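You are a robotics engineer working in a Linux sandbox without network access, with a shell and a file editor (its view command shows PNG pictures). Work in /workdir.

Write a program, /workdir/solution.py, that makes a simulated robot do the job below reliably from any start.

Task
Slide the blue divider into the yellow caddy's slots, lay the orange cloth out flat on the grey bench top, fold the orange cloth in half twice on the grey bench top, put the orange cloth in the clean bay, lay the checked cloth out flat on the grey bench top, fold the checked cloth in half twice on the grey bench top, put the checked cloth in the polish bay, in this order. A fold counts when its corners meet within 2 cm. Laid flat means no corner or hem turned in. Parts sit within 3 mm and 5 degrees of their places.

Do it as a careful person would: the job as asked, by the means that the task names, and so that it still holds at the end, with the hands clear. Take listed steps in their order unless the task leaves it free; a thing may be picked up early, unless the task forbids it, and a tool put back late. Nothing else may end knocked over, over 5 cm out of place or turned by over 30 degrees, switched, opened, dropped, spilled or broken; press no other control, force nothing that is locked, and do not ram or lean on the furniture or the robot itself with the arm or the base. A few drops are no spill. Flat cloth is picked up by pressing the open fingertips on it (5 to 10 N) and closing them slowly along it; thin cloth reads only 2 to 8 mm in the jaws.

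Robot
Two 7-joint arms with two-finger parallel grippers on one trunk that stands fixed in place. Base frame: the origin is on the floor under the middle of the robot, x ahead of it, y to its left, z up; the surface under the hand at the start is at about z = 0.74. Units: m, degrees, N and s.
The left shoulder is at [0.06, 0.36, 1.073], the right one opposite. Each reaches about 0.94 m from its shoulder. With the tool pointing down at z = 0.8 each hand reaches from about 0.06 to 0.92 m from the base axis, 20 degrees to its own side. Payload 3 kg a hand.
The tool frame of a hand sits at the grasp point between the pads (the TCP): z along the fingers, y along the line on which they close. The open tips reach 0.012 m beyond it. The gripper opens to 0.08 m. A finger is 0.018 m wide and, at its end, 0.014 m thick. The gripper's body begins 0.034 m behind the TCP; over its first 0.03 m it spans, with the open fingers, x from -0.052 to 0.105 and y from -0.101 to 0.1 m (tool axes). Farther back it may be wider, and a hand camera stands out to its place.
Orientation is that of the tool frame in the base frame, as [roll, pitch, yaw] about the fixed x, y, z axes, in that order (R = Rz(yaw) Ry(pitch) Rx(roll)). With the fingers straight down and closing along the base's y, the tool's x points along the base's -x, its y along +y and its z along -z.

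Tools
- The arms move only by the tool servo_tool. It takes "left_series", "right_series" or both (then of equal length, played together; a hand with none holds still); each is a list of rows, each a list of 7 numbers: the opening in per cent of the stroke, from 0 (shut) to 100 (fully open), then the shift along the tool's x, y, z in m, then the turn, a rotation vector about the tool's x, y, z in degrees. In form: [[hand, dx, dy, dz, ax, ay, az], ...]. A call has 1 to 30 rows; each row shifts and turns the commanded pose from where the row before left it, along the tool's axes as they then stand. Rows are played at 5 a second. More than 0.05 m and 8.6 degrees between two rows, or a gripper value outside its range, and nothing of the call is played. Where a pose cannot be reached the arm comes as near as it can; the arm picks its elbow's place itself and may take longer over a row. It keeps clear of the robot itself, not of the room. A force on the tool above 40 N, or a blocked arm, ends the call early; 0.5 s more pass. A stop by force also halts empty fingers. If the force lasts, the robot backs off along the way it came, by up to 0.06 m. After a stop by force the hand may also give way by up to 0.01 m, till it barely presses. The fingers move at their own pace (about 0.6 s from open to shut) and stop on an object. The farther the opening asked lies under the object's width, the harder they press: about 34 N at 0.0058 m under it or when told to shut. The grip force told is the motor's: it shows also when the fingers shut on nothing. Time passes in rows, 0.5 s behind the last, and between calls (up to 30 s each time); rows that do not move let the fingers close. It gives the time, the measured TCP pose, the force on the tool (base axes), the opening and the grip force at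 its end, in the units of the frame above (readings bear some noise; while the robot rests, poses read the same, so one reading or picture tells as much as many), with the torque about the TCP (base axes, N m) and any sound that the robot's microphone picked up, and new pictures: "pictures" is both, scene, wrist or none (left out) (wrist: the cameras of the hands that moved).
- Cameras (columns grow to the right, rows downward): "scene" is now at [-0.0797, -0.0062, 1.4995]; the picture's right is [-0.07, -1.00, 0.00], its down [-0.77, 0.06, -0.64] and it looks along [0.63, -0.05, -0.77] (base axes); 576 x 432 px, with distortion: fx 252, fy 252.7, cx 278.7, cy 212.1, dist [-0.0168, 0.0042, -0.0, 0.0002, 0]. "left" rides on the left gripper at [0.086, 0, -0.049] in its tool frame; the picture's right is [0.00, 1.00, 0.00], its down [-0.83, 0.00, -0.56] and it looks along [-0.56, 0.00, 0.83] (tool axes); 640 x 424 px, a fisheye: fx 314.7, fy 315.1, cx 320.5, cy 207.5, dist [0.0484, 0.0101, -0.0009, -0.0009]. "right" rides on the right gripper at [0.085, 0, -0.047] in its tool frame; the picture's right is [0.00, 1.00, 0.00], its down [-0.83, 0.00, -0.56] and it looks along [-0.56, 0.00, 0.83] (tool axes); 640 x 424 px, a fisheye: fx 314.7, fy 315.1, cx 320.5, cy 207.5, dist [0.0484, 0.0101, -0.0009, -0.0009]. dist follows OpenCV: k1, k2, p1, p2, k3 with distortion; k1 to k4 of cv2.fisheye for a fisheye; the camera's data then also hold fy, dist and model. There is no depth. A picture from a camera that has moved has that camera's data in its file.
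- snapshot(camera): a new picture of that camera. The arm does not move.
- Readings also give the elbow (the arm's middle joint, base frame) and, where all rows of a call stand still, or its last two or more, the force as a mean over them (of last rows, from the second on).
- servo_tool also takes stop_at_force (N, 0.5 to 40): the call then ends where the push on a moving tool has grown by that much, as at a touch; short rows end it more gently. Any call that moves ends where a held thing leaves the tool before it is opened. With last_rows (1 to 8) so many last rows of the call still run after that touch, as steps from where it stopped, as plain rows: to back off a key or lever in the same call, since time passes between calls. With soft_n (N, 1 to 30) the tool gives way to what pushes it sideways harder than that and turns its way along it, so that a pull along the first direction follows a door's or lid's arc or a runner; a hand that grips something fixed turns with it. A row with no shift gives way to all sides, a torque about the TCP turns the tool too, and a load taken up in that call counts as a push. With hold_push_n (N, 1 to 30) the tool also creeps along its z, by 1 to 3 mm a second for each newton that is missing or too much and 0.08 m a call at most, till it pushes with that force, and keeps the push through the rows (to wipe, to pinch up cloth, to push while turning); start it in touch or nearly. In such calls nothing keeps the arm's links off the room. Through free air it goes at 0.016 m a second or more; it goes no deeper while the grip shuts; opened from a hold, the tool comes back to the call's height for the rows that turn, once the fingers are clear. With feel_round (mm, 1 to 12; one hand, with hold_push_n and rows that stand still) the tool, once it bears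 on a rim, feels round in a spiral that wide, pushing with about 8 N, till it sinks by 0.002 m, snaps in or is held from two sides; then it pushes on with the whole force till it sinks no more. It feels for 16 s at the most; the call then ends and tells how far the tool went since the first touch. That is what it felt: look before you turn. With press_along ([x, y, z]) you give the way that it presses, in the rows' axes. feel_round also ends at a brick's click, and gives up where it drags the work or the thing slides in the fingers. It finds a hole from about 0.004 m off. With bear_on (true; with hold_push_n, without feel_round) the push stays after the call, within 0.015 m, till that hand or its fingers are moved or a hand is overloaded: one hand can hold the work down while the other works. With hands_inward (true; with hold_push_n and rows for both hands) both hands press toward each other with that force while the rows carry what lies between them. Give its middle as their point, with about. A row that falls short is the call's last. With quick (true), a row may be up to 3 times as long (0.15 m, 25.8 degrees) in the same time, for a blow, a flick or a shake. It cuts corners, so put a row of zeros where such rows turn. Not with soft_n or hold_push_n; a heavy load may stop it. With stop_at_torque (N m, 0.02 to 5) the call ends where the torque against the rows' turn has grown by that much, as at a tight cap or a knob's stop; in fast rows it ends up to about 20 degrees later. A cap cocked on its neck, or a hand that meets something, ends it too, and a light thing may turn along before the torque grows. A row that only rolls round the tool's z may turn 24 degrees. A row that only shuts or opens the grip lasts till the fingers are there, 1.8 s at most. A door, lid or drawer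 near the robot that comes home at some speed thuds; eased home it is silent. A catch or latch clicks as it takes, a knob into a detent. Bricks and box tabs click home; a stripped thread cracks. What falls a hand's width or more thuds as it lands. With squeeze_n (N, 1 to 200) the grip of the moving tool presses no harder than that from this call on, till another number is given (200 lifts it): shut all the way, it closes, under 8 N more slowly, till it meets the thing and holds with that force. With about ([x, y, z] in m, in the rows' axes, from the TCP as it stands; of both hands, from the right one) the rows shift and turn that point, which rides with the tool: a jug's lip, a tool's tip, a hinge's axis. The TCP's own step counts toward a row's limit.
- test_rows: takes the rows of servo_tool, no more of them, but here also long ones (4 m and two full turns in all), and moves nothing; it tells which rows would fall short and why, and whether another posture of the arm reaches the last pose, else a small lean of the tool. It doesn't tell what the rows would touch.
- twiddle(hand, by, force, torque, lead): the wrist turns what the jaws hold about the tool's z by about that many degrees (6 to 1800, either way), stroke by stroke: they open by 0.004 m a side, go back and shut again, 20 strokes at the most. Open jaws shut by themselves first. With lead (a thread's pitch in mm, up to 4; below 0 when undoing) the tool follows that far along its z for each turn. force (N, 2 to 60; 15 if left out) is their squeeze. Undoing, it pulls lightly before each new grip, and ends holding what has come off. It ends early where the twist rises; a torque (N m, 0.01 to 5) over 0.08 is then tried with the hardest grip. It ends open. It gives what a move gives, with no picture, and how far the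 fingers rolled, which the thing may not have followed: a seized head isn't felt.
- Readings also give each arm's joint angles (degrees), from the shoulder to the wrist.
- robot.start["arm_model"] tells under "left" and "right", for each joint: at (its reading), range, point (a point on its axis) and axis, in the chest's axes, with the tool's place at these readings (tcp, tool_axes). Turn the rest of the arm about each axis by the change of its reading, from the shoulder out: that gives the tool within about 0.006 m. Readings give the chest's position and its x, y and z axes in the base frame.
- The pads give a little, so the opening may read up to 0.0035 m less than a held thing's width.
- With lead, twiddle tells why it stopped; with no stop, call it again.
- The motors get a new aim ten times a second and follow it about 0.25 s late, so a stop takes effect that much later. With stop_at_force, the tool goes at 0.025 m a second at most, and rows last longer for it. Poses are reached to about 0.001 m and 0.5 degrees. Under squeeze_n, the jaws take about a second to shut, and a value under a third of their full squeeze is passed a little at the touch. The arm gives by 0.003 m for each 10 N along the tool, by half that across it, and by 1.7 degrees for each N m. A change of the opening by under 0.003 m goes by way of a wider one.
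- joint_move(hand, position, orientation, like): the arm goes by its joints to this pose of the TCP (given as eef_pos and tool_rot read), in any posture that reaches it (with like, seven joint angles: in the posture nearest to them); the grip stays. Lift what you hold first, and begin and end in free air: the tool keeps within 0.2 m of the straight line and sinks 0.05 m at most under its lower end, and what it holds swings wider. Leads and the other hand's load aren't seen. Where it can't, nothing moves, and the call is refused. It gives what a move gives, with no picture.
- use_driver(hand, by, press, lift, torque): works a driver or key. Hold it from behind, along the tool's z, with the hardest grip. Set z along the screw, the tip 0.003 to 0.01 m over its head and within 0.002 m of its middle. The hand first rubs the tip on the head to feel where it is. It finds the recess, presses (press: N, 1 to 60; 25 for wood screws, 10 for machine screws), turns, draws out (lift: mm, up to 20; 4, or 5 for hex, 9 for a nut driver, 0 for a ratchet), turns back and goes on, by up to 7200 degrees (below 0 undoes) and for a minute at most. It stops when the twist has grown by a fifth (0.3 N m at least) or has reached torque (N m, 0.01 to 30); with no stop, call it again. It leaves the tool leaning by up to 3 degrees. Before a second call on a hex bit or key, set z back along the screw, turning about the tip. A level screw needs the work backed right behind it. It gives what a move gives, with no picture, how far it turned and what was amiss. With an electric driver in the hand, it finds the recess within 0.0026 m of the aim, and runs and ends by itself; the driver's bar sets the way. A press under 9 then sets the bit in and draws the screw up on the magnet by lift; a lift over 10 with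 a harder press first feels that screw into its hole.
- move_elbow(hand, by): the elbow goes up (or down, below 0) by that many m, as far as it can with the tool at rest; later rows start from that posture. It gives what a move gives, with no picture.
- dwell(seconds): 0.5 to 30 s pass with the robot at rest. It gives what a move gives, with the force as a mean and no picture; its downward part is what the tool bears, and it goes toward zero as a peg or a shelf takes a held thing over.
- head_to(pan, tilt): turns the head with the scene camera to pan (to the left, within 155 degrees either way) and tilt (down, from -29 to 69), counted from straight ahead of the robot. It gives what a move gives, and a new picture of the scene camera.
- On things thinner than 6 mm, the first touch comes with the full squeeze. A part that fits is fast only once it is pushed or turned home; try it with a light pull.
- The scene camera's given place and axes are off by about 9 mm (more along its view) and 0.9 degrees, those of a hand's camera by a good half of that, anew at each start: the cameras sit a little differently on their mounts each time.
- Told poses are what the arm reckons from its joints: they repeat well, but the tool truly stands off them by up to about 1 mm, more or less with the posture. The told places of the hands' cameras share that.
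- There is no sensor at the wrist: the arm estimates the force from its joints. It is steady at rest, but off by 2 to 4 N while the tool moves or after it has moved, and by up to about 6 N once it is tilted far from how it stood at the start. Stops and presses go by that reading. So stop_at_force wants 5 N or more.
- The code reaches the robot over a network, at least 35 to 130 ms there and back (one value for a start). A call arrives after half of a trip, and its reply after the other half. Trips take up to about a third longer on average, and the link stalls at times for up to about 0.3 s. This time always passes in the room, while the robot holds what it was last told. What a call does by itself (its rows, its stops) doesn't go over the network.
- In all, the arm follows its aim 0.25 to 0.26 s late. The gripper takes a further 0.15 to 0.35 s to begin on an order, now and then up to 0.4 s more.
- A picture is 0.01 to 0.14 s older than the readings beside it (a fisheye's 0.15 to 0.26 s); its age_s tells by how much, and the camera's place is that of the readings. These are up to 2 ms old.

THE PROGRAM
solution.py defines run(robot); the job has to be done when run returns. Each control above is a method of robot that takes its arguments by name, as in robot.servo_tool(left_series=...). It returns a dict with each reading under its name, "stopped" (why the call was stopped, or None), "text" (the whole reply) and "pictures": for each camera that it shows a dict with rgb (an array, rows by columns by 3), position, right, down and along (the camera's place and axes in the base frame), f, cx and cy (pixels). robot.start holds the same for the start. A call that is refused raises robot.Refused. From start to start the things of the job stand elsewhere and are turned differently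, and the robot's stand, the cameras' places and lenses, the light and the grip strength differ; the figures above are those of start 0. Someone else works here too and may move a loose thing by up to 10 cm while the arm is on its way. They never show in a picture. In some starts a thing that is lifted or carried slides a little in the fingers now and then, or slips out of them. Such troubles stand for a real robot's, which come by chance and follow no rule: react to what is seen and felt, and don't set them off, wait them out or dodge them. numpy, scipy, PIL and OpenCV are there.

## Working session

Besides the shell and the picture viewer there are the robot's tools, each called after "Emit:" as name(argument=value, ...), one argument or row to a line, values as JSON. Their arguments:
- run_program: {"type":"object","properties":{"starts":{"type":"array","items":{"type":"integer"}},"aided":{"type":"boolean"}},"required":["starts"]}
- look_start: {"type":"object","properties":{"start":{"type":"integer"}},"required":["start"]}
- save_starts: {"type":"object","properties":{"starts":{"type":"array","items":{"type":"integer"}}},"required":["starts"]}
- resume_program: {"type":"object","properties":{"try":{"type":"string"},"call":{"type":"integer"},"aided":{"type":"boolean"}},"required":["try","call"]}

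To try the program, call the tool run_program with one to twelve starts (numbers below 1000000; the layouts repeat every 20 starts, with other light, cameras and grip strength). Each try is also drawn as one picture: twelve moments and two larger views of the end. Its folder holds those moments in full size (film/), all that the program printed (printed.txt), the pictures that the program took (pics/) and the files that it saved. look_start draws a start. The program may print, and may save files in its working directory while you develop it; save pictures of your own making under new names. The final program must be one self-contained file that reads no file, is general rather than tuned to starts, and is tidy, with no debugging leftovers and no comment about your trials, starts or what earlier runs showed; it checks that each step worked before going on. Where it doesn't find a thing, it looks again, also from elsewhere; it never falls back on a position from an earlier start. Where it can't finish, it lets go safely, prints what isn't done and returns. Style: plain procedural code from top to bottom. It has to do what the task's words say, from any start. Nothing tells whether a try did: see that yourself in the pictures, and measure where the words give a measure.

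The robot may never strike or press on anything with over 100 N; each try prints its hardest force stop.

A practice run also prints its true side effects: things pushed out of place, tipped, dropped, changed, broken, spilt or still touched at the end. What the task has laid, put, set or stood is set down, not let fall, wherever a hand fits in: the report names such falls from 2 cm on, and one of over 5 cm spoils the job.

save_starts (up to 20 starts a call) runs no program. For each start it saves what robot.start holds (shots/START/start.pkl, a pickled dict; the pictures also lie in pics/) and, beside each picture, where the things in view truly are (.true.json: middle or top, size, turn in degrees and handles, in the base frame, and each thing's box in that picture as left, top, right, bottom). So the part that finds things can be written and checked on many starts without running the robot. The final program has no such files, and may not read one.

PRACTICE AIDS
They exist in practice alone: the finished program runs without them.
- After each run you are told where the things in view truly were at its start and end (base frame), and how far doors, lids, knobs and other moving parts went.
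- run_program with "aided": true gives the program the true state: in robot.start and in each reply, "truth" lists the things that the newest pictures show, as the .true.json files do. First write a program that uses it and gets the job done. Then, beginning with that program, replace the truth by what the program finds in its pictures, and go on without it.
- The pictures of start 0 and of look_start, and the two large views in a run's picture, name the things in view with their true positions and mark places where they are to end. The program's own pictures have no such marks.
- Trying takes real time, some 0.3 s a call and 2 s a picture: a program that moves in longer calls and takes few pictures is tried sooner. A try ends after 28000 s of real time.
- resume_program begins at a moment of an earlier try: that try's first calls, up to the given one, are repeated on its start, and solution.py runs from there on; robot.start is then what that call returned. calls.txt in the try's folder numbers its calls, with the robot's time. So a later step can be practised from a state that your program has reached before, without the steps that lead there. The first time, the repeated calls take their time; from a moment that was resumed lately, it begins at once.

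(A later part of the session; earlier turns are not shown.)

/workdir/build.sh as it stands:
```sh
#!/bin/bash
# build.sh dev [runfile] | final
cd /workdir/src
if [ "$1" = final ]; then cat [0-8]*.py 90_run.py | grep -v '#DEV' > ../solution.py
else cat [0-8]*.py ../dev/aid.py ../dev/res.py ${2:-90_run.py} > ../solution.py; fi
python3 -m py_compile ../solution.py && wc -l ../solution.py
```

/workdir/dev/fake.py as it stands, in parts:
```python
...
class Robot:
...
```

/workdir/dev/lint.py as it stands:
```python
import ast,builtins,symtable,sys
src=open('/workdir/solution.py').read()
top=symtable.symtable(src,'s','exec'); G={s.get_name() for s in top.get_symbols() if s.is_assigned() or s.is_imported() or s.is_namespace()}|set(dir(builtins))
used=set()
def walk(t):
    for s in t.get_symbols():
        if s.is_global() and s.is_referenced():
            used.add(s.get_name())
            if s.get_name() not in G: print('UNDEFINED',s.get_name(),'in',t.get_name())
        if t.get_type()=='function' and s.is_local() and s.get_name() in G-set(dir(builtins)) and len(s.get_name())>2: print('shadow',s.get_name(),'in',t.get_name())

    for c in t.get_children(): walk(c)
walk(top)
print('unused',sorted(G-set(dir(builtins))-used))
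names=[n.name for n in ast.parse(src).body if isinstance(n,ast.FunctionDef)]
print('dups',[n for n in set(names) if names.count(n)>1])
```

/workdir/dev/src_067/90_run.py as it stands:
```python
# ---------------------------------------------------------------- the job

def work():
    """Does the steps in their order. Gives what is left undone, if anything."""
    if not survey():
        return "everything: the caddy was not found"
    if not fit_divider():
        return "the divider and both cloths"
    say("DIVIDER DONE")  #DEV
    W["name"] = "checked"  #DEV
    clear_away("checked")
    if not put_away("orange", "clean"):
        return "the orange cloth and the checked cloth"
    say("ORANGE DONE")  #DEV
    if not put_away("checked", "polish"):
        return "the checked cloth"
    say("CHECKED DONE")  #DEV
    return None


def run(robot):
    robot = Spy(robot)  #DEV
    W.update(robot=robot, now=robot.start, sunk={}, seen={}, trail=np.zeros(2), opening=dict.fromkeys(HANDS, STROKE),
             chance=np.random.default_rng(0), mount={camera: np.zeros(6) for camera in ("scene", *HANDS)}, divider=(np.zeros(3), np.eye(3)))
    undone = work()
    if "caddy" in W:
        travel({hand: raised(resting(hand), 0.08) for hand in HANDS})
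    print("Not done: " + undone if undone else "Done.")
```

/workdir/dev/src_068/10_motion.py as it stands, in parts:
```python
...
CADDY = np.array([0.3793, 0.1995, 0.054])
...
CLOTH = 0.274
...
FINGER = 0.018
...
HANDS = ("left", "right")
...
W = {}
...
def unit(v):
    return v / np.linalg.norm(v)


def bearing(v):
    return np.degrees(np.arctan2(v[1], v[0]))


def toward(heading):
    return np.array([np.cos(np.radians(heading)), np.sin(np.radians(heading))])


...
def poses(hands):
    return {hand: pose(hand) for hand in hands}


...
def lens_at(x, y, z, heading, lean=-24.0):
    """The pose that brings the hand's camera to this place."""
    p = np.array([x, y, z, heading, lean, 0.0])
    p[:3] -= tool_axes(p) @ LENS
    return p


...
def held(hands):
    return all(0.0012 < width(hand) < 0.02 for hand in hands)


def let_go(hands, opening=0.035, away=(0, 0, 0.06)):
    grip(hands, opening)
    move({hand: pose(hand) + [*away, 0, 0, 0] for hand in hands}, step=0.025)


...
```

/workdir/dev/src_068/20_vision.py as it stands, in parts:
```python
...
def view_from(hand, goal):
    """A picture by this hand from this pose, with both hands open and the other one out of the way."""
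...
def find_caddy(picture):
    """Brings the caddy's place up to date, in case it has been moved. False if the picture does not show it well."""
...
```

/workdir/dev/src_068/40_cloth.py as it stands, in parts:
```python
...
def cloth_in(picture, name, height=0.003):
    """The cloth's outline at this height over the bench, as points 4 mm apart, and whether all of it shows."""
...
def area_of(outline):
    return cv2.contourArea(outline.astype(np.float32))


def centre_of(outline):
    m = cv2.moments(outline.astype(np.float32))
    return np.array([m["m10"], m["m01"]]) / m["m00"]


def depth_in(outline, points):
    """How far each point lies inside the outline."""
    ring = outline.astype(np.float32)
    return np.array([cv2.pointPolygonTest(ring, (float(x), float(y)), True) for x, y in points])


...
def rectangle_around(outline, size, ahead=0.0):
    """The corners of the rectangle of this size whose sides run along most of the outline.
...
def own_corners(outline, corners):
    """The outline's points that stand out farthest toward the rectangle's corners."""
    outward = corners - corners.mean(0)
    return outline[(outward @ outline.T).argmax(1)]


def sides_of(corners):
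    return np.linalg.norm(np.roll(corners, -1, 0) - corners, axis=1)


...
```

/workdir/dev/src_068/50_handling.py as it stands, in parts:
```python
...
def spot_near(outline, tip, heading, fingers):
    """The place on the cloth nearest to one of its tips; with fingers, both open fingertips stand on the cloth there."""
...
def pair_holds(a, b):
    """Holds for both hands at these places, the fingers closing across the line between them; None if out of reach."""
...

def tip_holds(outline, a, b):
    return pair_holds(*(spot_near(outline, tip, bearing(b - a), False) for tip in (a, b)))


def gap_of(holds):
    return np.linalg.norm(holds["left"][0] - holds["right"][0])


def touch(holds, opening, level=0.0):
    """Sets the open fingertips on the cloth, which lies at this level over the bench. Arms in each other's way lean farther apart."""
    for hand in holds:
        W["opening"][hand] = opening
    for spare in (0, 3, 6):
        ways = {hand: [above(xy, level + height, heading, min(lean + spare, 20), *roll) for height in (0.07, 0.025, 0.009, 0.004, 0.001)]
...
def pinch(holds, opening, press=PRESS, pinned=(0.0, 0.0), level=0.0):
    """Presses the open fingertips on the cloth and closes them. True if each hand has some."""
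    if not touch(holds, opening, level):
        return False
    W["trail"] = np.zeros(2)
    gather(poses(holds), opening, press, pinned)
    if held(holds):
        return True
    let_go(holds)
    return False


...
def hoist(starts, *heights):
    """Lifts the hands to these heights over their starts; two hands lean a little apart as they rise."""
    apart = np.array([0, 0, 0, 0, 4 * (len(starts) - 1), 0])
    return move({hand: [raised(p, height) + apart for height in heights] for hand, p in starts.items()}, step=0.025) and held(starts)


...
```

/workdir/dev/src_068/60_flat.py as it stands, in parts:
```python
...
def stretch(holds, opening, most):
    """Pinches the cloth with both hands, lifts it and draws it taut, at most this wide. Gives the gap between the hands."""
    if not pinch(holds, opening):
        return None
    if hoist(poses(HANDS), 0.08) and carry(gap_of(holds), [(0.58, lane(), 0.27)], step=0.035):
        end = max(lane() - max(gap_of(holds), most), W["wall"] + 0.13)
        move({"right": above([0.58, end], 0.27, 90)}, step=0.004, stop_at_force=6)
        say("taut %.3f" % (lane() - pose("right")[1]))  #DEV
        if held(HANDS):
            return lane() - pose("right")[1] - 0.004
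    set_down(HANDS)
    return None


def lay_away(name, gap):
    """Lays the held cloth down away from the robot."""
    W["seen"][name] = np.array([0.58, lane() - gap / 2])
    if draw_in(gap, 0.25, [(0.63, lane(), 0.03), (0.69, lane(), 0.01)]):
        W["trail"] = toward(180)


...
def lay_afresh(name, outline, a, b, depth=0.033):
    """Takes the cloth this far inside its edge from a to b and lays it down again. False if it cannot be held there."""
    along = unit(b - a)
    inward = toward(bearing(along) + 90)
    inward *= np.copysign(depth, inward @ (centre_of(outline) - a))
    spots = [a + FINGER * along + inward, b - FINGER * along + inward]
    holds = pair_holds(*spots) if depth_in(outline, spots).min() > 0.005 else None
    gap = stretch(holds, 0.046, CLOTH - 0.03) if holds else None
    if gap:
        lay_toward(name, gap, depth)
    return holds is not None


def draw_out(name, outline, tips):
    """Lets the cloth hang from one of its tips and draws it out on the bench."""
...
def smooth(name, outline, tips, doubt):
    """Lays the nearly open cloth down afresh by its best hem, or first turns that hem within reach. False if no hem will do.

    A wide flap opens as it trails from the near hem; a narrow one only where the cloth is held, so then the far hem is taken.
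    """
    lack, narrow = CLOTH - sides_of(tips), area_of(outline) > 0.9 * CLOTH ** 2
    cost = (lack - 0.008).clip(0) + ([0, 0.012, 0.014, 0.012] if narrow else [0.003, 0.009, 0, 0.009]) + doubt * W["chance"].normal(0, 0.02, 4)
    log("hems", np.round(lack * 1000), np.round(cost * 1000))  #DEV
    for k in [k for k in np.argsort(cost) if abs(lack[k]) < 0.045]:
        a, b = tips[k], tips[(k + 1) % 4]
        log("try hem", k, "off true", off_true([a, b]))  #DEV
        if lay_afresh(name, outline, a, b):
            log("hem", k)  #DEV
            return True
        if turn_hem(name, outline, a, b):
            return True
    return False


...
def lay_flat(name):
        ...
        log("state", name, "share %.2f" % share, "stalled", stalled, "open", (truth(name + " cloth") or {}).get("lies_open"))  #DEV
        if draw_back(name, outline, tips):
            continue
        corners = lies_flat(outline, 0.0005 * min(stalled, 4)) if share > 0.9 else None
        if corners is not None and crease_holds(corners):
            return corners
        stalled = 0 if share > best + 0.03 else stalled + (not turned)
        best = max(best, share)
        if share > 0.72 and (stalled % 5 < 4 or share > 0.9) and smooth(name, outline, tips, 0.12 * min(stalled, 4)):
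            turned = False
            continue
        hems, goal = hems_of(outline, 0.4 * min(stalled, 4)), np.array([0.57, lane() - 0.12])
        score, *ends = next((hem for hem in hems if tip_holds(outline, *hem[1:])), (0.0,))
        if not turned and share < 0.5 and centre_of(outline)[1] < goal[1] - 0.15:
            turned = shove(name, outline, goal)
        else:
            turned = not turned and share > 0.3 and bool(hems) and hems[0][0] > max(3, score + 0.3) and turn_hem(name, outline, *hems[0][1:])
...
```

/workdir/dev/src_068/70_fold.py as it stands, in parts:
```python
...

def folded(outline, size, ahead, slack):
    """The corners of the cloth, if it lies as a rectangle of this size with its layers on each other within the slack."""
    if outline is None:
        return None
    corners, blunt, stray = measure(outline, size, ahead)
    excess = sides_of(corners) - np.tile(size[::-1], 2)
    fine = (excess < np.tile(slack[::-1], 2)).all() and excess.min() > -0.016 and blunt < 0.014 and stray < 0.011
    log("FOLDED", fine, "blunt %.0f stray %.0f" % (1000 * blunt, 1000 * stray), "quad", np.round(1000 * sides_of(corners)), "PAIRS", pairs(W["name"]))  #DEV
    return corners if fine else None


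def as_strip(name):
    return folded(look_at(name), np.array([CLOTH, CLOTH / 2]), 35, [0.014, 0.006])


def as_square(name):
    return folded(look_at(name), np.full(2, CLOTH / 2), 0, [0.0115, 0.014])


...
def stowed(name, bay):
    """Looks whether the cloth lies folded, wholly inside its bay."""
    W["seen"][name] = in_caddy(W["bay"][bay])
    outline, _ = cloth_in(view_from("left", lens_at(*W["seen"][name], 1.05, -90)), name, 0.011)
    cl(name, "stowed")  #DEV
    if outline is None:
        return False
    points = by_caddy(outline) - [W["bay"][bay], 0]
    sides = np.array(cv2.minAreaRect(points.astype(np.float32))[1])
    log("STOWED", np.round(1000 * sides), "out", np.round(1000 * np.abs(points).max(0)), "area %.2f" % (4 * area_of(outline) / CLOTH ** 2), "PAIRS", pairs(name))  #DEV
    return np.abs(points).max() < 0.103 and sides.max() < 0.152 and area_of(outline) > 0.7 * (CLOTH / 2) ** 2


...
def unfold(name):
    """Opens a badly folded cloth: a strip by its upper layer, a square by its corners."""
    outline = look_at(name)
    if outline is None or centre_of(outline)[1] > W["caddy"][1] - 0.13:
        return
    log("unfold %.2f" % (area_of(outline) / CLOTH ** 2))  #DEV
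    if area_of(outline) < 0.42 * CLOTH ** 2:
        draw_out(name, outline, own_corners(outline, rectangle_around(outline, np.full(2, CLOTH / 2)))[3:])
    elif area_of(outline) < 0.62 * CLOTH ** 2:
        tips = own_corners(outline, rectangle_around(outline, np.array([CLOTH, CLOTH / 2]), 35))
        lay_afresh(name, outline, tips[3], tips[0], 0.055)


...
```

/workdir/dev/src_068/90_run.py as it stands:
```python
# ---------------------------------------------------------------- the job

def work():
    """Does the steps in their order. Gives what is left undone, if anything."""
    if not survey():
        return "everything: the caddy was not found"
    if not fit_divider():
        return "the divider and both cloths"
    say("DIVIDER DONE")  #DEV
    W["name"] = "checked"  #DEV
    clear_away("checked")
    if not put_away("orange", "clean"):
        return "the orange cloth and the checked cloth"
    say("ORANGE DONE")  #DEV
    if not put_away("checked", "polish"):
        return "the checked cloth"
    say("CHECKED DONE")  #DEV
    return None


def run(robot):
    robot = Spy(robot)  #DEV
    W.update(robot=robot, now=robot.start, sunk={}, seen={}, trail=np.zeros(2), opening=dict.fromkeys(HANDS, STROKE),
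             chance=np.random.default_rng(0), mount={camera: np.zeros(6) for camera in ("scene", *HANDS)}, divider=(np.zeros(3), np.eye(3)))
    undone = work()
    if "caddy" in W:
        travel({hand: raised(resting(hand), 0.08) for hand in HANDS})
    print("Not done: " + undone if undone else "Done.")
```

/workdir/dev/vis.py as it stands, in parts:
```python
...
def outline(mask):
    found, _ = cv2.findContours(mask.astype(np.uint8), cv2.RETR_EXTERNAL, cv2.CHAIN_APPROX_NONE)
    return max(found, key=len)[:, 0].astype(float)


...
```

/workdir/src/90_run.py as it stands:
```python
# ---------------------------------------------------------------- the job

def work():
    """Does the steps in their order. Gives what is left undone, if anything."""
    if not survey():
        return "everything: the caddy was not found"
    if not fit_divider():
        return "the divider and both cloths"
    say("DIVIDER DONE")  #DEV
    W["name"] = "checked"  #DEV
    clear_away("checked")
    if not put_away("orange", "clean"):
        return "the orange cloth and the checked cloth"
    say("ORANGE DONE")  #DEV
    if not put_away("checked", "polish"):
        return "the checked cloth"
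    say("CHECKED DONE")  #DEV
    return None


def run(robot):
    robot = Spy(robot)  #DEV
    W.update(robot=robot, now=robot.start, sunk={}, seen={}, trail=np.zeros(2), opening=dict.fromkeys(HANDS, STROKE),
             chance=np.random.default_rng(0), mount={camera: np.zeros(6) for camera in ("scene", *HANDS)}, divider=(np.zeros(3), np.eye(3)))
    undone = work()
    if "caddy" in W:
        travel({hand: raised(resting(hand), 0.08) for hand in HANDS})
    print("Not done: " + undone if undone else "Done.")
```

```bash
cd /workdir && python3 - <<'E'
import re
def sub(f,a,b):
    s=open(f).read(); assert s.count(a)==1,(f,a,s.count(a)); open(f,'w').write(s.replace(a,b))
# a missed tip pinch is tried next with both fingertips on the cloth
sub('src/50_handling.py','''def tip_holds(outline, a, b):
    return pair_holds(*(spot_near(outline, tip, bearing(b - a), False) for tip in (a, b)))
''','''def tip_holds(outline, a, b):
    """Holds at two of the outline's tips; after a pinch that has missed, farther in."""
    return pair_holds(*(spot_near(outline, tip, bearing(b - a), W["missed"]) for tip in (a, b)))


def hem_holds(outline, a, b, depth):
    """Holds this far inside the cloth's edge from a to b."""
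    along = unit(b - a)
    inward = toward(bearing(along) + 90)
    inward *= np.copysign(depth, inward @ (centre_of(outline) - a))
    spots = [a + FINGER * along + inward, b - FINGER * along + inward]
    return pair_holds(*spots) if depth_in(outline, spots).min() > 0.005 else None
''')
sub('src/50_handling.py','''    if held(holds):
        return True
    let_go(holds)
    return False
''','''    W["missed"] = not held(holds)
    if W["missed"]:
        let_go(holds)
    return not W["missed"]
''')
sub('src/90_run.py','seen={}, trail','seen={}, missed=False, trail')
sub('src/60_flat.py','''    along = unit(b - a)
    inward = toward(bearing(along) + 90)
    inward *= np.copysign(depth, inward @ (centre_of(outline) - a))
    spots = [a + FINGER * along + inward, b - FINGER * along + inward]
    holds = pair_holds(*spots) if depth_in(outline, spots).min() > 0.005 else None
''','''    holds = hem_holds(outline, a, b, depth)
''')
sub('src/60_flat.py','''    A wide flap opens as it trails from the near hem; a narrow one only where the cloth is held, so then the far hem is taken.
    """
    lack, narrow = CLOTH - sides_of(tips), area_of(outline) > 0.9 * CLOTH ** 2
    cost = (lack - 0.008).clip(0) + ([0, 0.012, 0.014, 0.012] if narrow else [0.003, 0.009, 0, 0.009]) + doubt * W["chance"].normal(0, 0.02, 4)
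''','''    A wide flap opens as it trails from a hem, which looks a little shorter than the flap's crease.
    A narrow flap opens only where the cloth is held, so then the far hem is taken.
    """
    lack, narrow = CLOTH - sides_of(tips), area_of(outline) > 0.9 * CLOTH ** 2
    cost = [0, 0.012, 0.014, 0.012] if narrow else 4 * (0.003 - lack).clip(0) + [0.003, 0.009, 0, 0.009]
    cost += (lack - 0.008).clip(0) + doubt * W["chance"].normal(0, 0.02, 4)
''')
sub('src/60_flat.py','''        if share > 0.72 and (stalled % 5 < 4 or share > 0.9) and smooth''','''        tidy = share > 0.72 or (share > 0.45 and area_of(outline) > 0.87 * np.prod(cv2.minAreaRect(outline.astype(np.float32))[1]))
        if tidy and (stalled % 5 < 4 or share > 0.9) and smooth''')
sub('src/70_fold.py','''def folded(outline, size, ahead, slack):
    """The corners of the cloth, if it lies as a rectangle of this size with its layers on each other within the slack."""''','''def folded(outline, size, ahead, slack, rounding):
    """The cloth's corners, if it lies as a rectangle of this size, larger by the slack at most and no more rounded than this."""''')
sub('src/70_fold.py','blunt < 0.014 and','blunt < rounding and')
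sub('src/70_fold.py','35, [0.014, 0.006])','35, [0.014, 0.006], 0.013)')
sub('src/70_fold.py','0, [0.0115, 0.014])','0, [0.0108, 0.014], 0.0093)')
sub('src/70_fold.py','''    """Opens a badly folded cloth: a strip by its upper layer, a square by its corners."""''','''    """Opens a badly folded cloth by the hem of its top layer, which a light pinch takes alone."""''')
sub('src/70_fold.py','''        draw_out(name, outline, own_corners(outline, rectangle_around(outline, np.full(2, CLOTH / 2)))[3:])
''','''        corners = rectangle_around(outline, np.full(2, CLOTH / 2))
        gap = stretch(hem_holds(outline, corners[2], corners[3], 0.033), 0.046, CLOTH - 0.03)
        if gap:
            lay_away(name, gap)
        else:
            draw_out(name, outline, own_corners(outline, corners)[3:])
''')
E
grep -n "stretch(" src/*.py; cat dev/fake4.py | head -80; cat dev/res.py | head -30
```

```text
src/60_flat.py:3:def stretch(holds, opening, most):
src/60_flat.py:40:    gap = stretch(holds, 0.046, CLOTH - 0.03) if holds else None
src/60_flat.py:151:    gap = stretch(tip_holds(outline, a, b), PINCH, 0.29)
src/70_fold.py:202:        gap = stretch(hem_holds(outline, corners[2], corners[3], 0.033), 0.046, CLOTH - 0.03)
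import sys,os,pickle,glob,json,cv2
os.chdir('/tmp'); G={}; exec(compile(open('/workdir/solution.py').read(),'solution.py','exec'),G)
import numpy as np; from scipy.spatial.transform import Rotation as R
src=open('/workdir/dev/fake.py').read()
start=pickle.load(open('/workdir/shots/0/start.pkl','rb'))
exec(src[src.index('class Robot'):src.index('rb=Robot()')].replace('max(0.003,','max(0.0035,'))
L=lambda r,k: pickle.load(open('/workdir/runs/%s/top%02d.pkl'%(r,k),'rb'))
seq=[L('012_start0',k) for k in (1,3,7,8,9,10,11,12)]+[L('029_start0',1),L('033_start0',1)]*2+[L('012_start0',12),L('029_start0',1),L('033_start0',1)]
if len(sys.argv)>1: seq=[L('012_start'+sys.argv[1],k) for k in range(2,16)]
rb=Robot(); W=G['W']
def survey(): W.update({k:seq[0]['W'][k] for k in ('front','wall','caddy','mount')},bay=dict(clean=.095,polish=-.095)); return True
G['survey']=survey; G['fit_divider']=lambda:True; old=G['look_at']; G['log']=print; G['clear_away']=lambda n:None
def look_at(name):
    D=seq.pop(0) if seq else sys.exit('ran out of looks'); rb.pic=D['W']['picture']; rb.truth=[D['truth']]; return old(name)
G['look_at']=look_at
G['run'](rb)
RES={324.9: {'name': 'orange', 'front': 0.3445577459015988, 'wall': -0.5407753825571473, 'caddy': [0.575013676702579, 0.2508902042601809, 0.15635082637598666], 'mount': {'scene': [0.0, 0.0, 0.0, 0.0, 0.0, 0.0], 'left': [4.728518026531217, 1.6578787230045333, 0.35148123148788163, 0.11039069819646839, 0.21833236864551422, -0.7351526096916065], 'right': [-3.9631997237564542, 4.169668258564925, 7.889553854944232, 0.1499839857896572, 0.13619548685671157, -0.06389369448818968]}, 'seen': [0.5267066715426668, -0.1405992549351246], 'tag': '62:131:10'}}

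import random,os
RND=random.Random(os.urandom(8))
def resume(robot):
    robot=Spy(robot); r=RES[min(RES,key=lambda t:abs(t-robot.start["clock"]))]
    W.update(robot=robot, now=robot.start, sunk={}, trail=np.zeros(2), opening={h:float(np.clip(robot.start[h+"_grip_width"],0,STROKE)) for h in HANDS}, seen={r["name"]:np.array(r["seen"])}, chance=np.random.default_rng(RND.randrange(10**6)),
             mount={c:np.array(m) for c,m in r["mount"].items()}, divider=(np.zeros(3), np.eye(3)),front=r["front"],wall=r["wall"],caddy=np.array(r["caddy"]),name=r["name"],bay=dict(clean=BAY,polish=-BAY))
    log("RESUMED",r["tag"],OVER); return r["name"]
```

```bash
cd /workdir && python3 - <<'E'
def sub(f,a,b):
    s=open(f).read(); assert s.count(a)==1,(f,a,s.count(a)); open(f,'w').write(s.replace(a,b))
sub('src/60_flat.py','''    cost = [0, 0.012, 0.014, 0.012] if narrow else 4 * (0.003 - lack).clip(0) + [0.003, 0.009, 0, 0.009]
    cost += (lack - 0.008).clip(0) + doubt * W["chance"].normal(0, 0.02, 4)
''','''    bias = [0, 0.012, 0.014, 0.012] if narrow else 4 * (0.003 - lack).clip(0) + [0.003, 0.009, 0, 0.009]
    cost = (lack - 0.008).clip(0) + bias + doubt * W["chance"].normal(0, 0.02, 4)
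''')
sub('src/60_flat.py','''    if not pinch(holds, opening):
        return None
    if hoist(poses(HANDS), 0.08)''','''    if not holds or not pinch(holds, opening):
        return None
    if hoist(poses(HANDS), 0.08)''')
sub('src/60_flat.py','''    gap = stretch(holds, 0.046, CLOTH - 0.03) if holds else None
''','''    gap = stretch(holds, 0.046, CLOTH - 0.03)
''')
sub('src/70_fold.py','''        gap = stretch(hem_holds(outline, corners[2], corners[3], 0.033), 0.046, CLOTH - 0.03)
        if gap:
            lay_away(name, gap)
        else:
''','''        holds = hem_holds(outline, corners[2], corners[3], 0.033)
        gap = stretch(holds, 0.046, CLOTH - 0.03)
        if gap:
            lay_away(name, gap)
        elif not holds:
''')
E
ls runs/068_start200/pics | tail -8; cat dev/tools.py | head -30; tail -12 runs/068_start200/calls.txt | cut -c1-150
```

```text
147_left.json
147_left.png
156_left.json
156_left.png
163_left.json
163_left.png
171_left.json
171_left.png
import glob, json, os, numpy as np, cv2
from base import *
def rundir(n):
    a=str(n).split(":"); return glob.glob("/workdir/runs/%03d_start%s"%(int(a[0]),a[1] if len(a)>1 else "*"))[0]
def load(f):
    cam=json.load(open(f[:-4]+'.json'))
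    for k in ('position','right','down','along','dist'): cam[k]=np.array(cam[k],float)
    cam['rgb']=cv2.imread(f)[:,:,::-1].copy()
    return cam
def pic(n,i): return load(glob.glob(rundir(n)+f'/pics/{i:03d}_*.png')[0])
def top(cam,x0,x1,y0,y1,z=0.742,res=0.001,marks=()):
    xs=np.arange(x1,x0,-res); ys=np.arange(y1,y0,-res)
    P=np.stack(np.broadcast_arrays(xs[:,None],ys[None,:],z),-1)
    uv=project(cam,P).astype(np.float32)
    im=cv2.remap(cam['rgb'][:,:,::-1].copy(),uv[...,0],uv[...,1],cv2.INTER_CUBIC)
    for i,m in enumerate(marks):
        q=on_level(cam,project(cam,np.array(m)),z) if len(m)==3 else m
        c=(int((y1-q[1])/res),int((x1-q[0])/res))
        cv2.circle(im,c,3,(0,255,255),1); cv2.putText(im,str(i),(c[0]+4,c[1]-4),0,0.5,(0,255,255),1)
    return im
def gain(im,g=1.5): return np.clip(im.astype(float)*g,0,255).astype(np.uint8)
127 288.7 s servo_tool
128 291.2 s servo_tool
129 297.8 s servo_tool
130 298.7 s servo_tool
131 298.8 s snapshot
132 303.6 s servo_tool
133 304.7 s servo_tool
134 306.0 s servo_tool
135 307.6 s servo_tool
136 309.2 s joint_move
137 313.3 s servo_tool
138 313.4 s snapshot
```

```bash
cd /workdir && cat > dev/t_cad.py <<'E'
import sys,glob,pickle,json,os,re,numpy as np,cv2
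G={}; exec(''.join(l for f in sorted(glob.glob('/workdir/src/[0-8]*.py')) for l in open(f) if '#DEV' not in l),G); W=G['W']
def load(f):
    cam=json.load(open(f[:-4]+'.json'))
    for k in ('position','right','down','along','dist'): cam[k]=np.array(cam[k],float)
    cam['rgb']=cv2.imread(f)[:,:,::-1].copy(); cam['name']='left'; return cam
for d in sorted(glob.glob('/workdir/runs/06[78]_start*')):
    P=pickle.load(open(d+'/top01.pkl','rb'))['W']
    for f in sorted(glob.glob(d+'/pics/*_left.json')):
        j=json.load(open(f))
        if abs(j['position'][2]-1.05)<0.003 and abs(abs(j['position'][0]-P['caddy'][0])-0.095)<0.006:
            W.update(P); W['divider']=(np.zeros(3),np.eye(3)); c=W['caddy'].copy()
            ok=G['find_caddy'](load(f[:-5]+'.png')); a=np.round((W['caddy']-c)*[1000,1000,1],1)
            W['caddy']=c+[0.06,-0.05,5]; ok2=G['find_caddy'](load(f[:-5]+'.png'))
            print(d[-12:],f[-13:],ok,a,ok2,np.round((W['caddy']-c)*[1000,1000,1],1))
E
python3 dev/t_cad.py
```

```text
067_start136 242_left.json True [0.1 0.4 0. ] True [0.1 0.3 0. ]
067_start136 368_left.json True [0.2 0.  0. ] True [0.2 0.  0. ]
067_start137 389_left.json True [0.1 0.4 0. ] True [0.1 0.4 0. ]
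067_start137 690_left.json True [0.3 0.1 0. ] True [0.3 0.1 0. ]
067_start138 399_left.json True [-0.4 -0.1  0. ] True [-0.4 -0.1  0. ]
067_start138 526_left.json True [-0.5  0.3  0. ] True [-0.5  0.3  0. ]
067_start139 271_left.json True [1.  1.  0.1] True [1.  1.  0.1]
067_start140 197_left.json True [ 0.   0.3 -0. ] True [ 0.   0.3 -0. ]
067_start140 336_left.json False [0. 0. 0.] False [ 60. -50.   5.]
067_start141 194_left.json True [ 0.2 -0.   0. ] True [ 0.2 -0.   0. ]
067_start141 647_left.json False [0. 0. 0.] False [ 60. -50.   5.]
067_start142 533_left.json True [0.1 0.3 0. ] True [0.1 0.3 0. ]
067_start142 892_left.json False [0. 0. 0.] False [ 60. -50.   5.]
067_start143 300_left.json True [ 0. -0. -0.] True [ 0. -0. -0.]
067_start144 260_left.json True [ 0.5 -0.   0. ] True [ 0.5 -0.   0. ]
067_start144 480_left.json False [0. 0. 0.] False [ 60. -50.   5.]
067_start145 173_left.json True [0.6 0.5 0.1] True [0.6 0.5 0.1]
067_start145 580_left.json False [0. 0. 0.] False [ 60. -50.   5.]
067_start146 724_left.json True [ 0.1  0.2 -0. ] True [ 0.1  0.2 -0. ]
067_start146 841_left.json False [0. 0. 0.] False [ 60. -50.   5.]
067_start147 231_left.json True [ 0.4 -0.1  0. ] True [ 0.4 -0.1  0. ]
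068_start200 171_left.json True [ 0.1 -0.2  0. ] True [ 0.1 -0.2  0. ]
068_start201 195_left.json True [-0.1  0.   0. ] True [-0.1  0.   0. ]
068_start202 154_left.json True [0.  0.2 0. ] True [0.  0.2 0. ]
068_start203 174_left.json True [-0.   0.3  0. ] True [-0.   0.3  0. ]
068_start205 150_left.json True [-0.1  0.3  0.1] True [-0.1  0.3  0.1]
068_start211 218_left.json True [0.2 0.2 0. ] True [0.2 0.2 0. ]
```

```bash
cd /workdir && grep -c "NO CADDY\|CADDY MOVED" runs/06[278]_start*/log.txt | grep -v ":0"; python3 - <<'E'
def sub(f,a,b):
    s=open(f).read(); assert s.count(a)==1,(f,a,s.count(a)); open(f,'w').write(s.replace(a,b))
sub('src/70_fold.py','''    outline, _ = cloth_in(view_from("left", lens_at(*W["seen"][name], 1.05, -90)), name, 0.011)
''','''    picture = view_from("left", lens_at(*W["seen"][name], 1.05, -90))
    find_caddy(picture)
    outline, _ = cloth_in(picture, name, 0.011)
''')
E
sed -n 1,60p dev/fake.py | cut -c1-200; python3 dev/t_line.py 062 | cut -c1-10 | head -2; grep -h "STOWED" runs/06[278]_start*/log.txt | sed 's/PAIRS.* \([0-9]*\)\.\]/max \1/' | sort -k9 | cut -c1-100
```

```text
runs/067_start144/log.txt:2
# dry run against a kinematic stand-in with recorded pictures, to catch coding errors
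import sys,os,pickle,glob,copy
os.chdir('/tmp'); src=open('/workdir/solution.py').read(); G={}; exec(compile(src,'solution.py','exec'),G)
import numpy as np; from scipy.spatial.transform import Rotation as R
start=pickle.load(open('/workdir/shots/4/start.pkl','rb'))
looks=[pickle.load(open(f,'rb')) for f in sorted(glob.glob('/workdir/runs/007_start4/top*.pkl'))]
class Robot:
    class Refused(Exception): pass
    def __init__(s): s.start=start; s.now={k:v for k,v in start.items() if k!='pictures'}; s.k=0
    def servo_tool(s,**kw):
        n=dict(s.now)
        for h in ('left','right'):
            rows=kw.get(h+'_series')
            if not rows: continue
            assert len(rows)<=30
            p=np.array(n[h+'_eef_pos']); r=R.from_euler('xyz',n[h+'_tool_rot'],degrees=True)
            for row in rows:
                assert 0<=row[0]<=100 and np.linalg.norm(row[1:4])<=0.05 and np.linalg.norm(row[4:])<=8.6,row
                p=p+r.apply(row[1:4]); r=r*R.from_rotvec(row[4:],degrees=True)
            n[h+'_eef_pos']=p.tolist(); n[h+'_tool_rot']=r.as_euler('xyz',degrees=True).tolist(); n[h+'_grip_width']=max(0.003,rows[-1][0]*0.0008)
        n['clock']+=len(rows or kw['left_series'])*0.2+0.6; s.now=n; return n
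    def joint_move(s,**kw): return s.now
    def snapshot(s,camera): return dict(pictures={camera:s.pic},truth=s.truth)
rb=Robot(); W=G['W']; seq=[int(a) for a in sys.argv[1:]]
def survey(): W.update({k:looks[0]['W'][k] for k in ('front','wall','caddy','mount')},bay=dict(clean=.095,polish=-.095)); return True
G['survey']=survey; G['fit_divider']=lambda:True; old=G['look_at']
def look_at(name):
    D=looks[seq.pop(0)-1] if seq else sys.exit('ran out of looks'); rb.pic=D['W']['picture']; rb.truth=[D['truth']]; return old(name)
G['look_at']=look_at
if 'V' in G: G['V'].update(flat=0.03); G['again']=lambda:True
G['run'](rb)
124  ##DIV

STOWED [134. 137.] out [79. 87.] area 0.95 max 10
STOWED [138. 145.] out [83. 96.] area 1.02 max 10
STOWED [143. 137.] out [75. 82.] area 1.00 max 10
STOWED [135. 138.] out [79. 86.] area 0.95 max 11
STOWED [145. 142.] out [85. 97.] area 1.03 max 11
STOWED [134. 137.] out [83. 86.] area 0.94 max 12
STOWED [137. 139.] out [81. 82.] area 0.96 max 12
STOWED [139. 145.] out [88. 93.] area 1.02 max 12
STOWED [141. 140.] out [82. 82.] area 1.00 max 12
STOWED [141. 145.] out [81. 90.] area 1.03 max 12
STOWED [142. 136.] out [85. 74.] area 0.76 max 12
STOWED [142. 139.] out [77. 84.] area 1.01 max 12
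STOWED [138. 137.] out [79. 82.] area 0.95 max 13
STOWED [138. 139.] out [79. 82.] area 0.97 max 13
STOWED [139. 137.] out [79. 80.] area 0.96 max 13
STOWED [139. 144.] out [72. 81.] area 1.00 max 13
STOWED [142. 147.] out [81. 82.] area 1.04 max 13
STOWED [137. 135.] out [71. 77.] area 0.94 max 14
STOWED [138. 139.] out [73. 74.] area 0.96 max 14
STOWED [139. 144.] out [77. 80.] area 1.00 max 14
STOWED [141. 144.] out [76. 85.] area 1.03 max 14
STOWED [143. 140.] out [77. 78.] area 1.01 max 14
STOWED [133. 138.] out [72. 78.] area 0.94 max 15
STOWED [138. 144.] out [85. 86.] area 1.03 max 15
STOWED [140. 146.] out [81. 88.] area 1.03 max 15
STOWED [143. 133.] out [79. 72.] area 0.90 max 15
STOWED [143. 140.] out [77. 78.] area 1.01 max 15
STOWED [141. 138.] out [73. 75.] area 0.99 max 16
STOWED [143. 145.] out [87. 82.] area 1.04 max 17
STOWED [143. 141.] out [81. 78.] area 1.03 max 18
STOWED [142. 141.] out [77. 84.] area 1.00 max 19
STOWED [145. 131.] out [77. 68.] area 0.84 max 22
STOWED [140. 138.] out [73. 80.] area 0.96 max 24
STOWED [143. 143.] out [73. 77.] area 1.03 max 25
STOWED [139. 137.] out [81. 86.] area 0.96 max 27
STOWED [136. 140.] out [84. 87.] area 0.97 max 28
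STOWED [149. 147.] out [81. 88.] area 1.06 max 29
STOWED [141. 140.] out [89. 76.] area 0.98 max 34
```

```bash
cd /workdir && grep -B3 -A3 "NO CADDY\|CADDY MOVED" runs/067_start144/log.txt | cut -c1-200; cat > dev/fake5.py <<'E'
# dry run on the recorded looks of a run: fake5.py RUN_startN lo hi
import sys,os,pickle,glob,json,cv2
os.chdir('/tmp'); G={}; exec(compile(open('/workdir/solution.py').read(),'solution.py','exec'),G)
import numpy as np; from scipy.spatial.transform import Rotation as R
src=open('/workdir/dev/fake.py').read()
start=pickle.load(open('/workdir/shots/0/start.pkl','rb'))
exec(src[src.index('class Robot'):src.index('rb=Robot()')].replace('max(0.003,','max(0.0035,'))
seq=[pickle.load(open('/workdir/runs/%s/top%02d.pkl'%(sys.argv[1],k),'rb')) for k in range(int(sys.argv[2]),int(sys.argv[3])+1)]
rb=Robot(); W=G['W']
def survey(): W.update({k:seq[0]['W'][k] for k in ('front','wall','caddy','mount')},bay=dict(clean=.095,polish=-.095)); return True
G['survey']=survey; G['fit_divider']=lambda:True; old=G['look_at']; G['log']=print; G['clear_away']=lambda n:None
def look_at(name):
    D=seq.pop(0) if seq else sys.exit('ran out of looks'); rb.pic=D['W']['picture']; rb.truth=[D['truth']]; return old(D['name'])
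G['look_at']=look_at
G['run'](rb)
E
sed -i 's/^PATIENCE=.*/PATIENCE=1400/' dev/aid.py; ./build.sh dev && python3 dev/fake5.py 068_start209 4 14 | cut -c1-170 | tail -22; python3 dev/fake5.py 068_start204 4 12 | grep -v "^touch\|^pinch\|^look\|seen" | cut -c1-150 | tail -32;  python3 dev/fake5.py 067_start143 3 13 | cut -c1-170 | tail -14
```

```text
held 1.0 [0.5255 0.2002 0.0295] ([0.528, 0.198, 0.82], -180.0, 16)
pushed #55 t=74(176) | L [0.5277, 0.2199, 0.8065] F[-1.1, -3.2, -1.3] w3.7 elb 0.23 [-2, 8, 3, 128, 0, 44, -80]
blocked #55 t=74(176) | L [0.5277, 0.2199, 0.8065] F[-1.1, -3.2, -1.3] w3.7 elb 0.23 [-2, 8, 3, 128, 0, 44, -80]
CADDY MOVED [0.5255 0.2002 0.0295] [0.5256 0.2062 0.16  ]
held 1.0 [0.5256 0.2062 0.16  ] ([0.527, 0.2, 0.855], 180.0, 17)
held 1.0 [0.5255 0.2057 0.1273] ([0.522, 0.206, 0.849], -180.0, 16)
held 1.0 [0.5258 0.2061 0.1689] ([0.524, 0.205, 0.841], -180.0, 17)
--
pushed #66 t=87(207) | L [0.5234, 0.2267, 0.8056] F[1.3, -0.1, -1.2] w3.7 elb 0.23 [-2, 8, 3, 128, 0, 44, -80]
blocked #66 t=87(207) | L [0.5234, 0.2267, 0.8056] F[1.3, -0.1, -1.2] w3.7 elb 0.23 [-2, 8, 3, 128, 0, 44, -80]
put back #69 t=98(228) | L [0.4196, 0.3701, 0.7999] F[0.7, 0.8, -3.1] w3.7 elb 0.23 [-2, 8, 3, 128, 0, 44, -80]
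CADDY MOVED [0.5258 0.2061 0.1689] [0.5251 0.2128 0.0336]
divider found 0.14 [0.4468 0.3705 0.7795] -1.1 ([0.447, 0.37, 0.78], -91.0, 0)
divider near [0.4475 0.3701 0.7795] -1.3 ([0.447, 0.37, 0.78], -91.0, 0)
gripped [-0.0216  0.0006  0.0078] 29.3 [0.4469 0.371  0.7795] ([0.447, 0.37, 0.78], -91.0, 0)
1530 ../solution.py
look09 #74 t=174(4) elb 0.25 [7, 6, 5, 122, -1, 52, 12]
    seen che [[369, -213, 743], [589, -52, 742], [593, -51, 741], [366, -212, 741]] open 0.52 top 0.749 sides [273, 4, 278, 4]
FOLDED True blunt 6 stray 3 quad [136. 276. 138. 275.] PAIRS None
FOLD_SECOND orange True
touch #76 t=179(4) | L [0.4907, -0.1511, 0.7549] F[0.0, 0.0, 0.0] w44.8 | R [0.5499, -0.2358, 0.7549] F[0.0, 0.0, 0.0] w44.8 elb 0.25 [7, 6, 5, 122, -1, 52, 12]
pinch #78 t=183(4) | R [0.5499, -0.2358, 0.7499] F[0.0, 0.0, 0.0] w3.5 elb 0.25 [7, 6, 5, 122, -1, 52, 12]
dragged #80 t=185(4) | L [0.5079, -0.1757, 0.7589] F[0.0, 0.0, 0.0] w44.8 | R [0.5671, -0.2604, 0.7799] F[0.0, 0.0, 0.0] w3.5 elb 0.25 [7, 6, 5, 122, -1, 52, 12]
pinch #82 t=187(4) | L [0.5079, -0.1757, 0.7589] F[0.0, 0.0, 0.0] w3.5 elb 0.25 [7, 6, 5, 122, -1, 52, 12]
hoisted #84 t=189(4) | L [0.5079, -0.1757, 0.8919] F[0.0, 0.0, 0.0] w3.5 | R [0.5671, -0.2604, 0.8919] F[0.0, 0.0, 0.0] w3.5 elb 0.25 [7, 6, 5, 122, -1, 52, 12]
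out #86 t=192(4) | L [0.2597, -0.0554, 0.808] F[0.0, 0.0, 0.0] w3.5 | R [0.2597, -0.1588, 0.8079] F[0.0, 0.0, 0.0] w3.5 elb 0.25 [7, 6, 5, 122, -1, 52, 12]
laid #87 t=195(4) | L [0.53, -0.0554, 0.7819] F[0.0, 0.0, 0.0] w3.5 | R [0.53, -0.1588, 0.7819] F[0.0, 0.0, 0.0] w3.5 elb 0.25 [7, 6, 5, 122, -1, 52, 12]
look10 #91 t=200(4) elb 0.25 [7, 6, 5, 122, -1, 52, 12]
    seen che [[411, -41, 741], [426, -22, 745], [370, -101, 741], [381, -107, 759]] open 0.31 top 0.762 sides [25, 97, 22, 75]
FOLDED False blunt 35 stray 24 quad [134. 175. 179. 125.] PAIRS None
look11 #93 t=202(4) elb 0.25 [7, 6, 5, 122, -1, 52, 12]
    seen che [[411, -41, 741], [426, -22, 745], [370, -101, 741], [381, -107, 759]] open 0.31 top 0.762 sides [25, 97, 22, 75]
unfold 0.30
touch #95 t=207(4) | L [0.4428, -0.0569, 0.7549] F[0.0, 0.0, 0.0] w46.0 | R [0.4428, -0.1579, 0.7549] F[0.0, 0.0, 0.0] w46.0 elb 0.25 [7, 6, 5, 122, -1, 52, 12]
pinch #96 t=210(4) | L [0.4428, -0.0569, 0.7525] F[0.0, 0.0, 0.0] w3.5 | R [0.4428, -0.1579, 0.7525] F[0.0, 0.0, 0.0] w3.5 elb 0.25 [7, 6, 5, 122, -1, 52, 12]
taut 0.244 #100 t=222(4) | L [0.58, -0.0554, 1.0239] F[0.0, 0.0, 0.0] w3.5 | R [0.58, -0.2994, 1.022] F[0.0, 0.0, 0.0] w3.5 elb 0.25 [7, 6, 5, 122, -1, 52, 12]
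out #101 t=226(5) | L [0.2597, -0.0554, 0.797] F[0.0, 0.0, 0.0] w3.5 | R [0.2597, -0.2954, 0.797] F[0.0, 0.0, 0.0] w3.5 elb 0.25 [7, 6, 5, 122, -1, 52, 12]
laid #102 t=230(5) | L [0.69, -0.0554, 0.762] F[0.0, 0.0, 0.0] w3.5 | R [0.69, -0.2954, 0.762] F[0.0, 0.0, 0.0] w3.5 elb 0.25 [7, 6, 5, 122, -1, 52, 12]
taut 0.290 #28 t=74(1) | L [0.58, -0.0549, 1.0239] F[0.0, 0.0, 0.0] w3.5 | R [0.58, -0.3449, 1.022] F[0.0, 0.0, 0.0] w3.5 elb 0.25 [7, 6, 5, 122, -1, 
out #29 t=77(1) | L [0.2599, -0.0549, 0.797] F[0.0, 0.0, 0.0] w3.5 | R [0.2599, -0.3409, 0.797] F[0.0, 0.0, 0.0] w3.5 elb 0.25 [7, 6, 5, 122, -1, 52, 
laid #30 t=81(1) | L [0.69, -0.0549, 0.762] F[0.0, 0.0, 0.0] w3.5 | R [0.69, -0.3409, 0.762] F[0.0, 0.0, 0.0] w3.5 elb 0.25 [7, 6, 5, 122, -1, 52, 12]
state orange share 0.63 stalled 0 open None
hems [101.  15.  97.  22.] [96. 16. 89. 23.]
try hem 1 off true None
turn -85
slid #37 t=96(2) | L [0.6443, -0.1363, 0.7534] F[0.0, 0.0, 0.0] w20.0 | R [0.5157, -0.2136, 0.7516] F[0.0, 0.0, 0.0] w20.0 elb 0.25 [7, 6, 5, 122, -1,
state orange share 0.70 stalled 0 open None
hems [105.  10.  71.  11.] [100.  11.  63.  12.]
try hem 1 off true None
turn -85
slid #43 t=110(2) | L [0.6571, -0.1286, 0.7525] F[0.0, 0.0, 0.0] w20.0 | R [0.5029, -0.2213, 0.7515] F[0.0, 0.0, 0.0] w20.0 elb 0.25 [7, 6, 5, 122, -1
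state orange share 0.70 stalled 0 open None
hems [71. 18. 85. 15.] [68. 16. 78. 17.]
try hem 1 off true None
turn -85
slid #49 t=125(3) | L [0.6571, -0.1286, 0.7525] F[0.0, 0.0, 0.0] w20.0 | R [0.5029, -0.2213, 0.7515] F[0.0, 0.0, 0.0] w20.0 elb 0.25 [7, 6, 5, 122, -1
state orange share 0.80 stalled 1 open None
hems [22. 19. 73. 14.] [17. 20. 65. 15.]
try hem 3 off true None
turn -85
slid #55 t=139(3) | L [0.6614, -0.126, 0.7521] F[0.0, 0.0, 0.0] w20.0 | R [0.4986, -0.2239, 0.7515] F[0.0, 0.0, 0.0] w20.0 elb 0.25 [7, 6, 5, 122, -1,
state orange share 0.79 stalled 0 open None
hems [28. 16. 23. 76.] [20. 22. 14. 78.]
try hem 2 off true None
taut 0.244 #64 t=158(4) | L [0.58, -0.0549, 1.022] F[0.0, 0.0, 0.0] w3.5 | R [0.58, -0.2989, 1.022] F[0.0, 0.0, 0.0] w3.5 elb 0.25 [7, 6, 5, 122, -1, 
at edge #66 t=165(4) | L [0.3069, -0.0549, 0.792] F[0.0, 0.0, 0.0] w3.5 | R [0.3069, -0.2949, 0.792] F[0.0, 0.0, 0.0] w3.5 elb 0.25 [7, 6, 5, 122, -1,
hem 2
state orange share 0.85 stalled 1 open None
slide
slid #74 t=181(4) | L [0.6673, -0.0341, 0.7515] F[0.0, 0.0, 0.0] w20.0 | R [0.6837, -0.2774, 0.7515] F[0.0, 0.0, 0.0] w20.0 elb 0.25 [7, 6, 5, 122, -1
pinch #99 t=207(5) | L [0.6056, 0.0245, 0.7524] F[0.0, 0.0, 0.0] w3.5 | R [0.4867, -0.0891, 0.7508] F[0.0, 0.0, 0.0] w3.5 elb 0.20 [7, 6, 5, 122, -1, 52, 12]
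taut 0.290 #103 t=218(5) | L [0.58, -0.0048, 1.0236] F[0.0, 0.0, 0.0] w3.5 | R [0.58, -0.2948, 1.022] F[0.0, 0.0, 0.0] w3.5 elb 0.20 [7, 6, 5, 122, -1, 52, 12]
out #104 t=221(5) | L [0.3077, -0.0048, 0.797] F[0.0, 0.0, 0.0] w3.5 | R [0.3077, -0.2908, 0.797] F[0.0, 0.0, 0.0] w3.5 elb 0.20 [7, 6, 5, 122, -1, 52, 12]
laid #105 t=225(5) | L [0.69, -0.0048, 0.762] F[0.0, 0.0, 0.0] w3.5 | R [0.69, -0.2908, 0.762] F[0.0, 0.0, 0.0] w3.5 elb 0.20 [7, 6, 5, 122, -1, 52, 12]
look11 #109 t=230(5) elb 0.20 [7, 6, 5, 122, -1, 52, 12]
    seen ora [[507, -18, 741], [549, -21, 741], [526, -106, 741], [504, 18, 741]] open 0.17 top 0.792 sides [42, 88, 126, 36]
state orange share 0.15 stalled 0 open 0.17
score 1.86
pair [0.505 0.029] [ 0.526 -0.107] off true [11.  1.]
touch #111 t=235(5) | L [0.5204, 0.0226, 0.7549] F[0.0, 0.0, 0.0] w40.0 | R [0.5381, -0.0976, 0.7543] F[0.0, 0.0, 0.0] w40.0 elb 0.20 [7, 6, 5, 122, -1, 52, 12]
pinch #112 t=238(5) | L [0.5204, 0.0226, 0.7527] F[0.0, 0.0, 0.0] w3.5 | R [0.5381, -0.0976, 0.7521] F[0.0, 0.0, 0.0] w3.5 elb 0.20 [7, 6, 5, 122, -1, 52, 12]
taut 0.290 #116 t=251(5) | L [0.58, -0.0048, 1.0239] F[0.0, 0.0, 0.0] w3.5 | R [0.58, -0.2948, 1.022] F[0.0, 0.0, 0.0] w3.5 elb 0.20 [7, 6, 5, 122, -1, 52, 12]
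out #117 t=254(5) | L [0.3077, -0.0048, 0.797] F[0.0, 0.0, 0.0] w3.5 | R [0.3077, -0.2908, 0.797] F[0.0, 0.0, 0.0] w3.5 elb 0.20 [7, 6, 5, 122, -1, 52, 12]
laid #118 t=258(5) | L [0.69, -0.0048, 0.762] F[0.0, 0.0, 0.0] w3.5 | R [0.69, -0.2908, 0.762] F[0.0, 0.0, 0.0] w3.5 elb 0.20 [7, 6, 5, 122, -1, 52, 12]ran out of looks
ran out of looks
ran out of looks
```

```bash
cd /workdir && rm -rf dev/src_069 && cp -r src dev/src_069 && ./build.sh final && python3 dev/lint.py; ./build.sh dev && grep -n "^PATIENCE" solution.py
```

```text
1389 ../solution.py
unused ['run']
dups []
1530 ../solution.py
26:PATIENCE = 3600
1493:PATIENCE=1400
```

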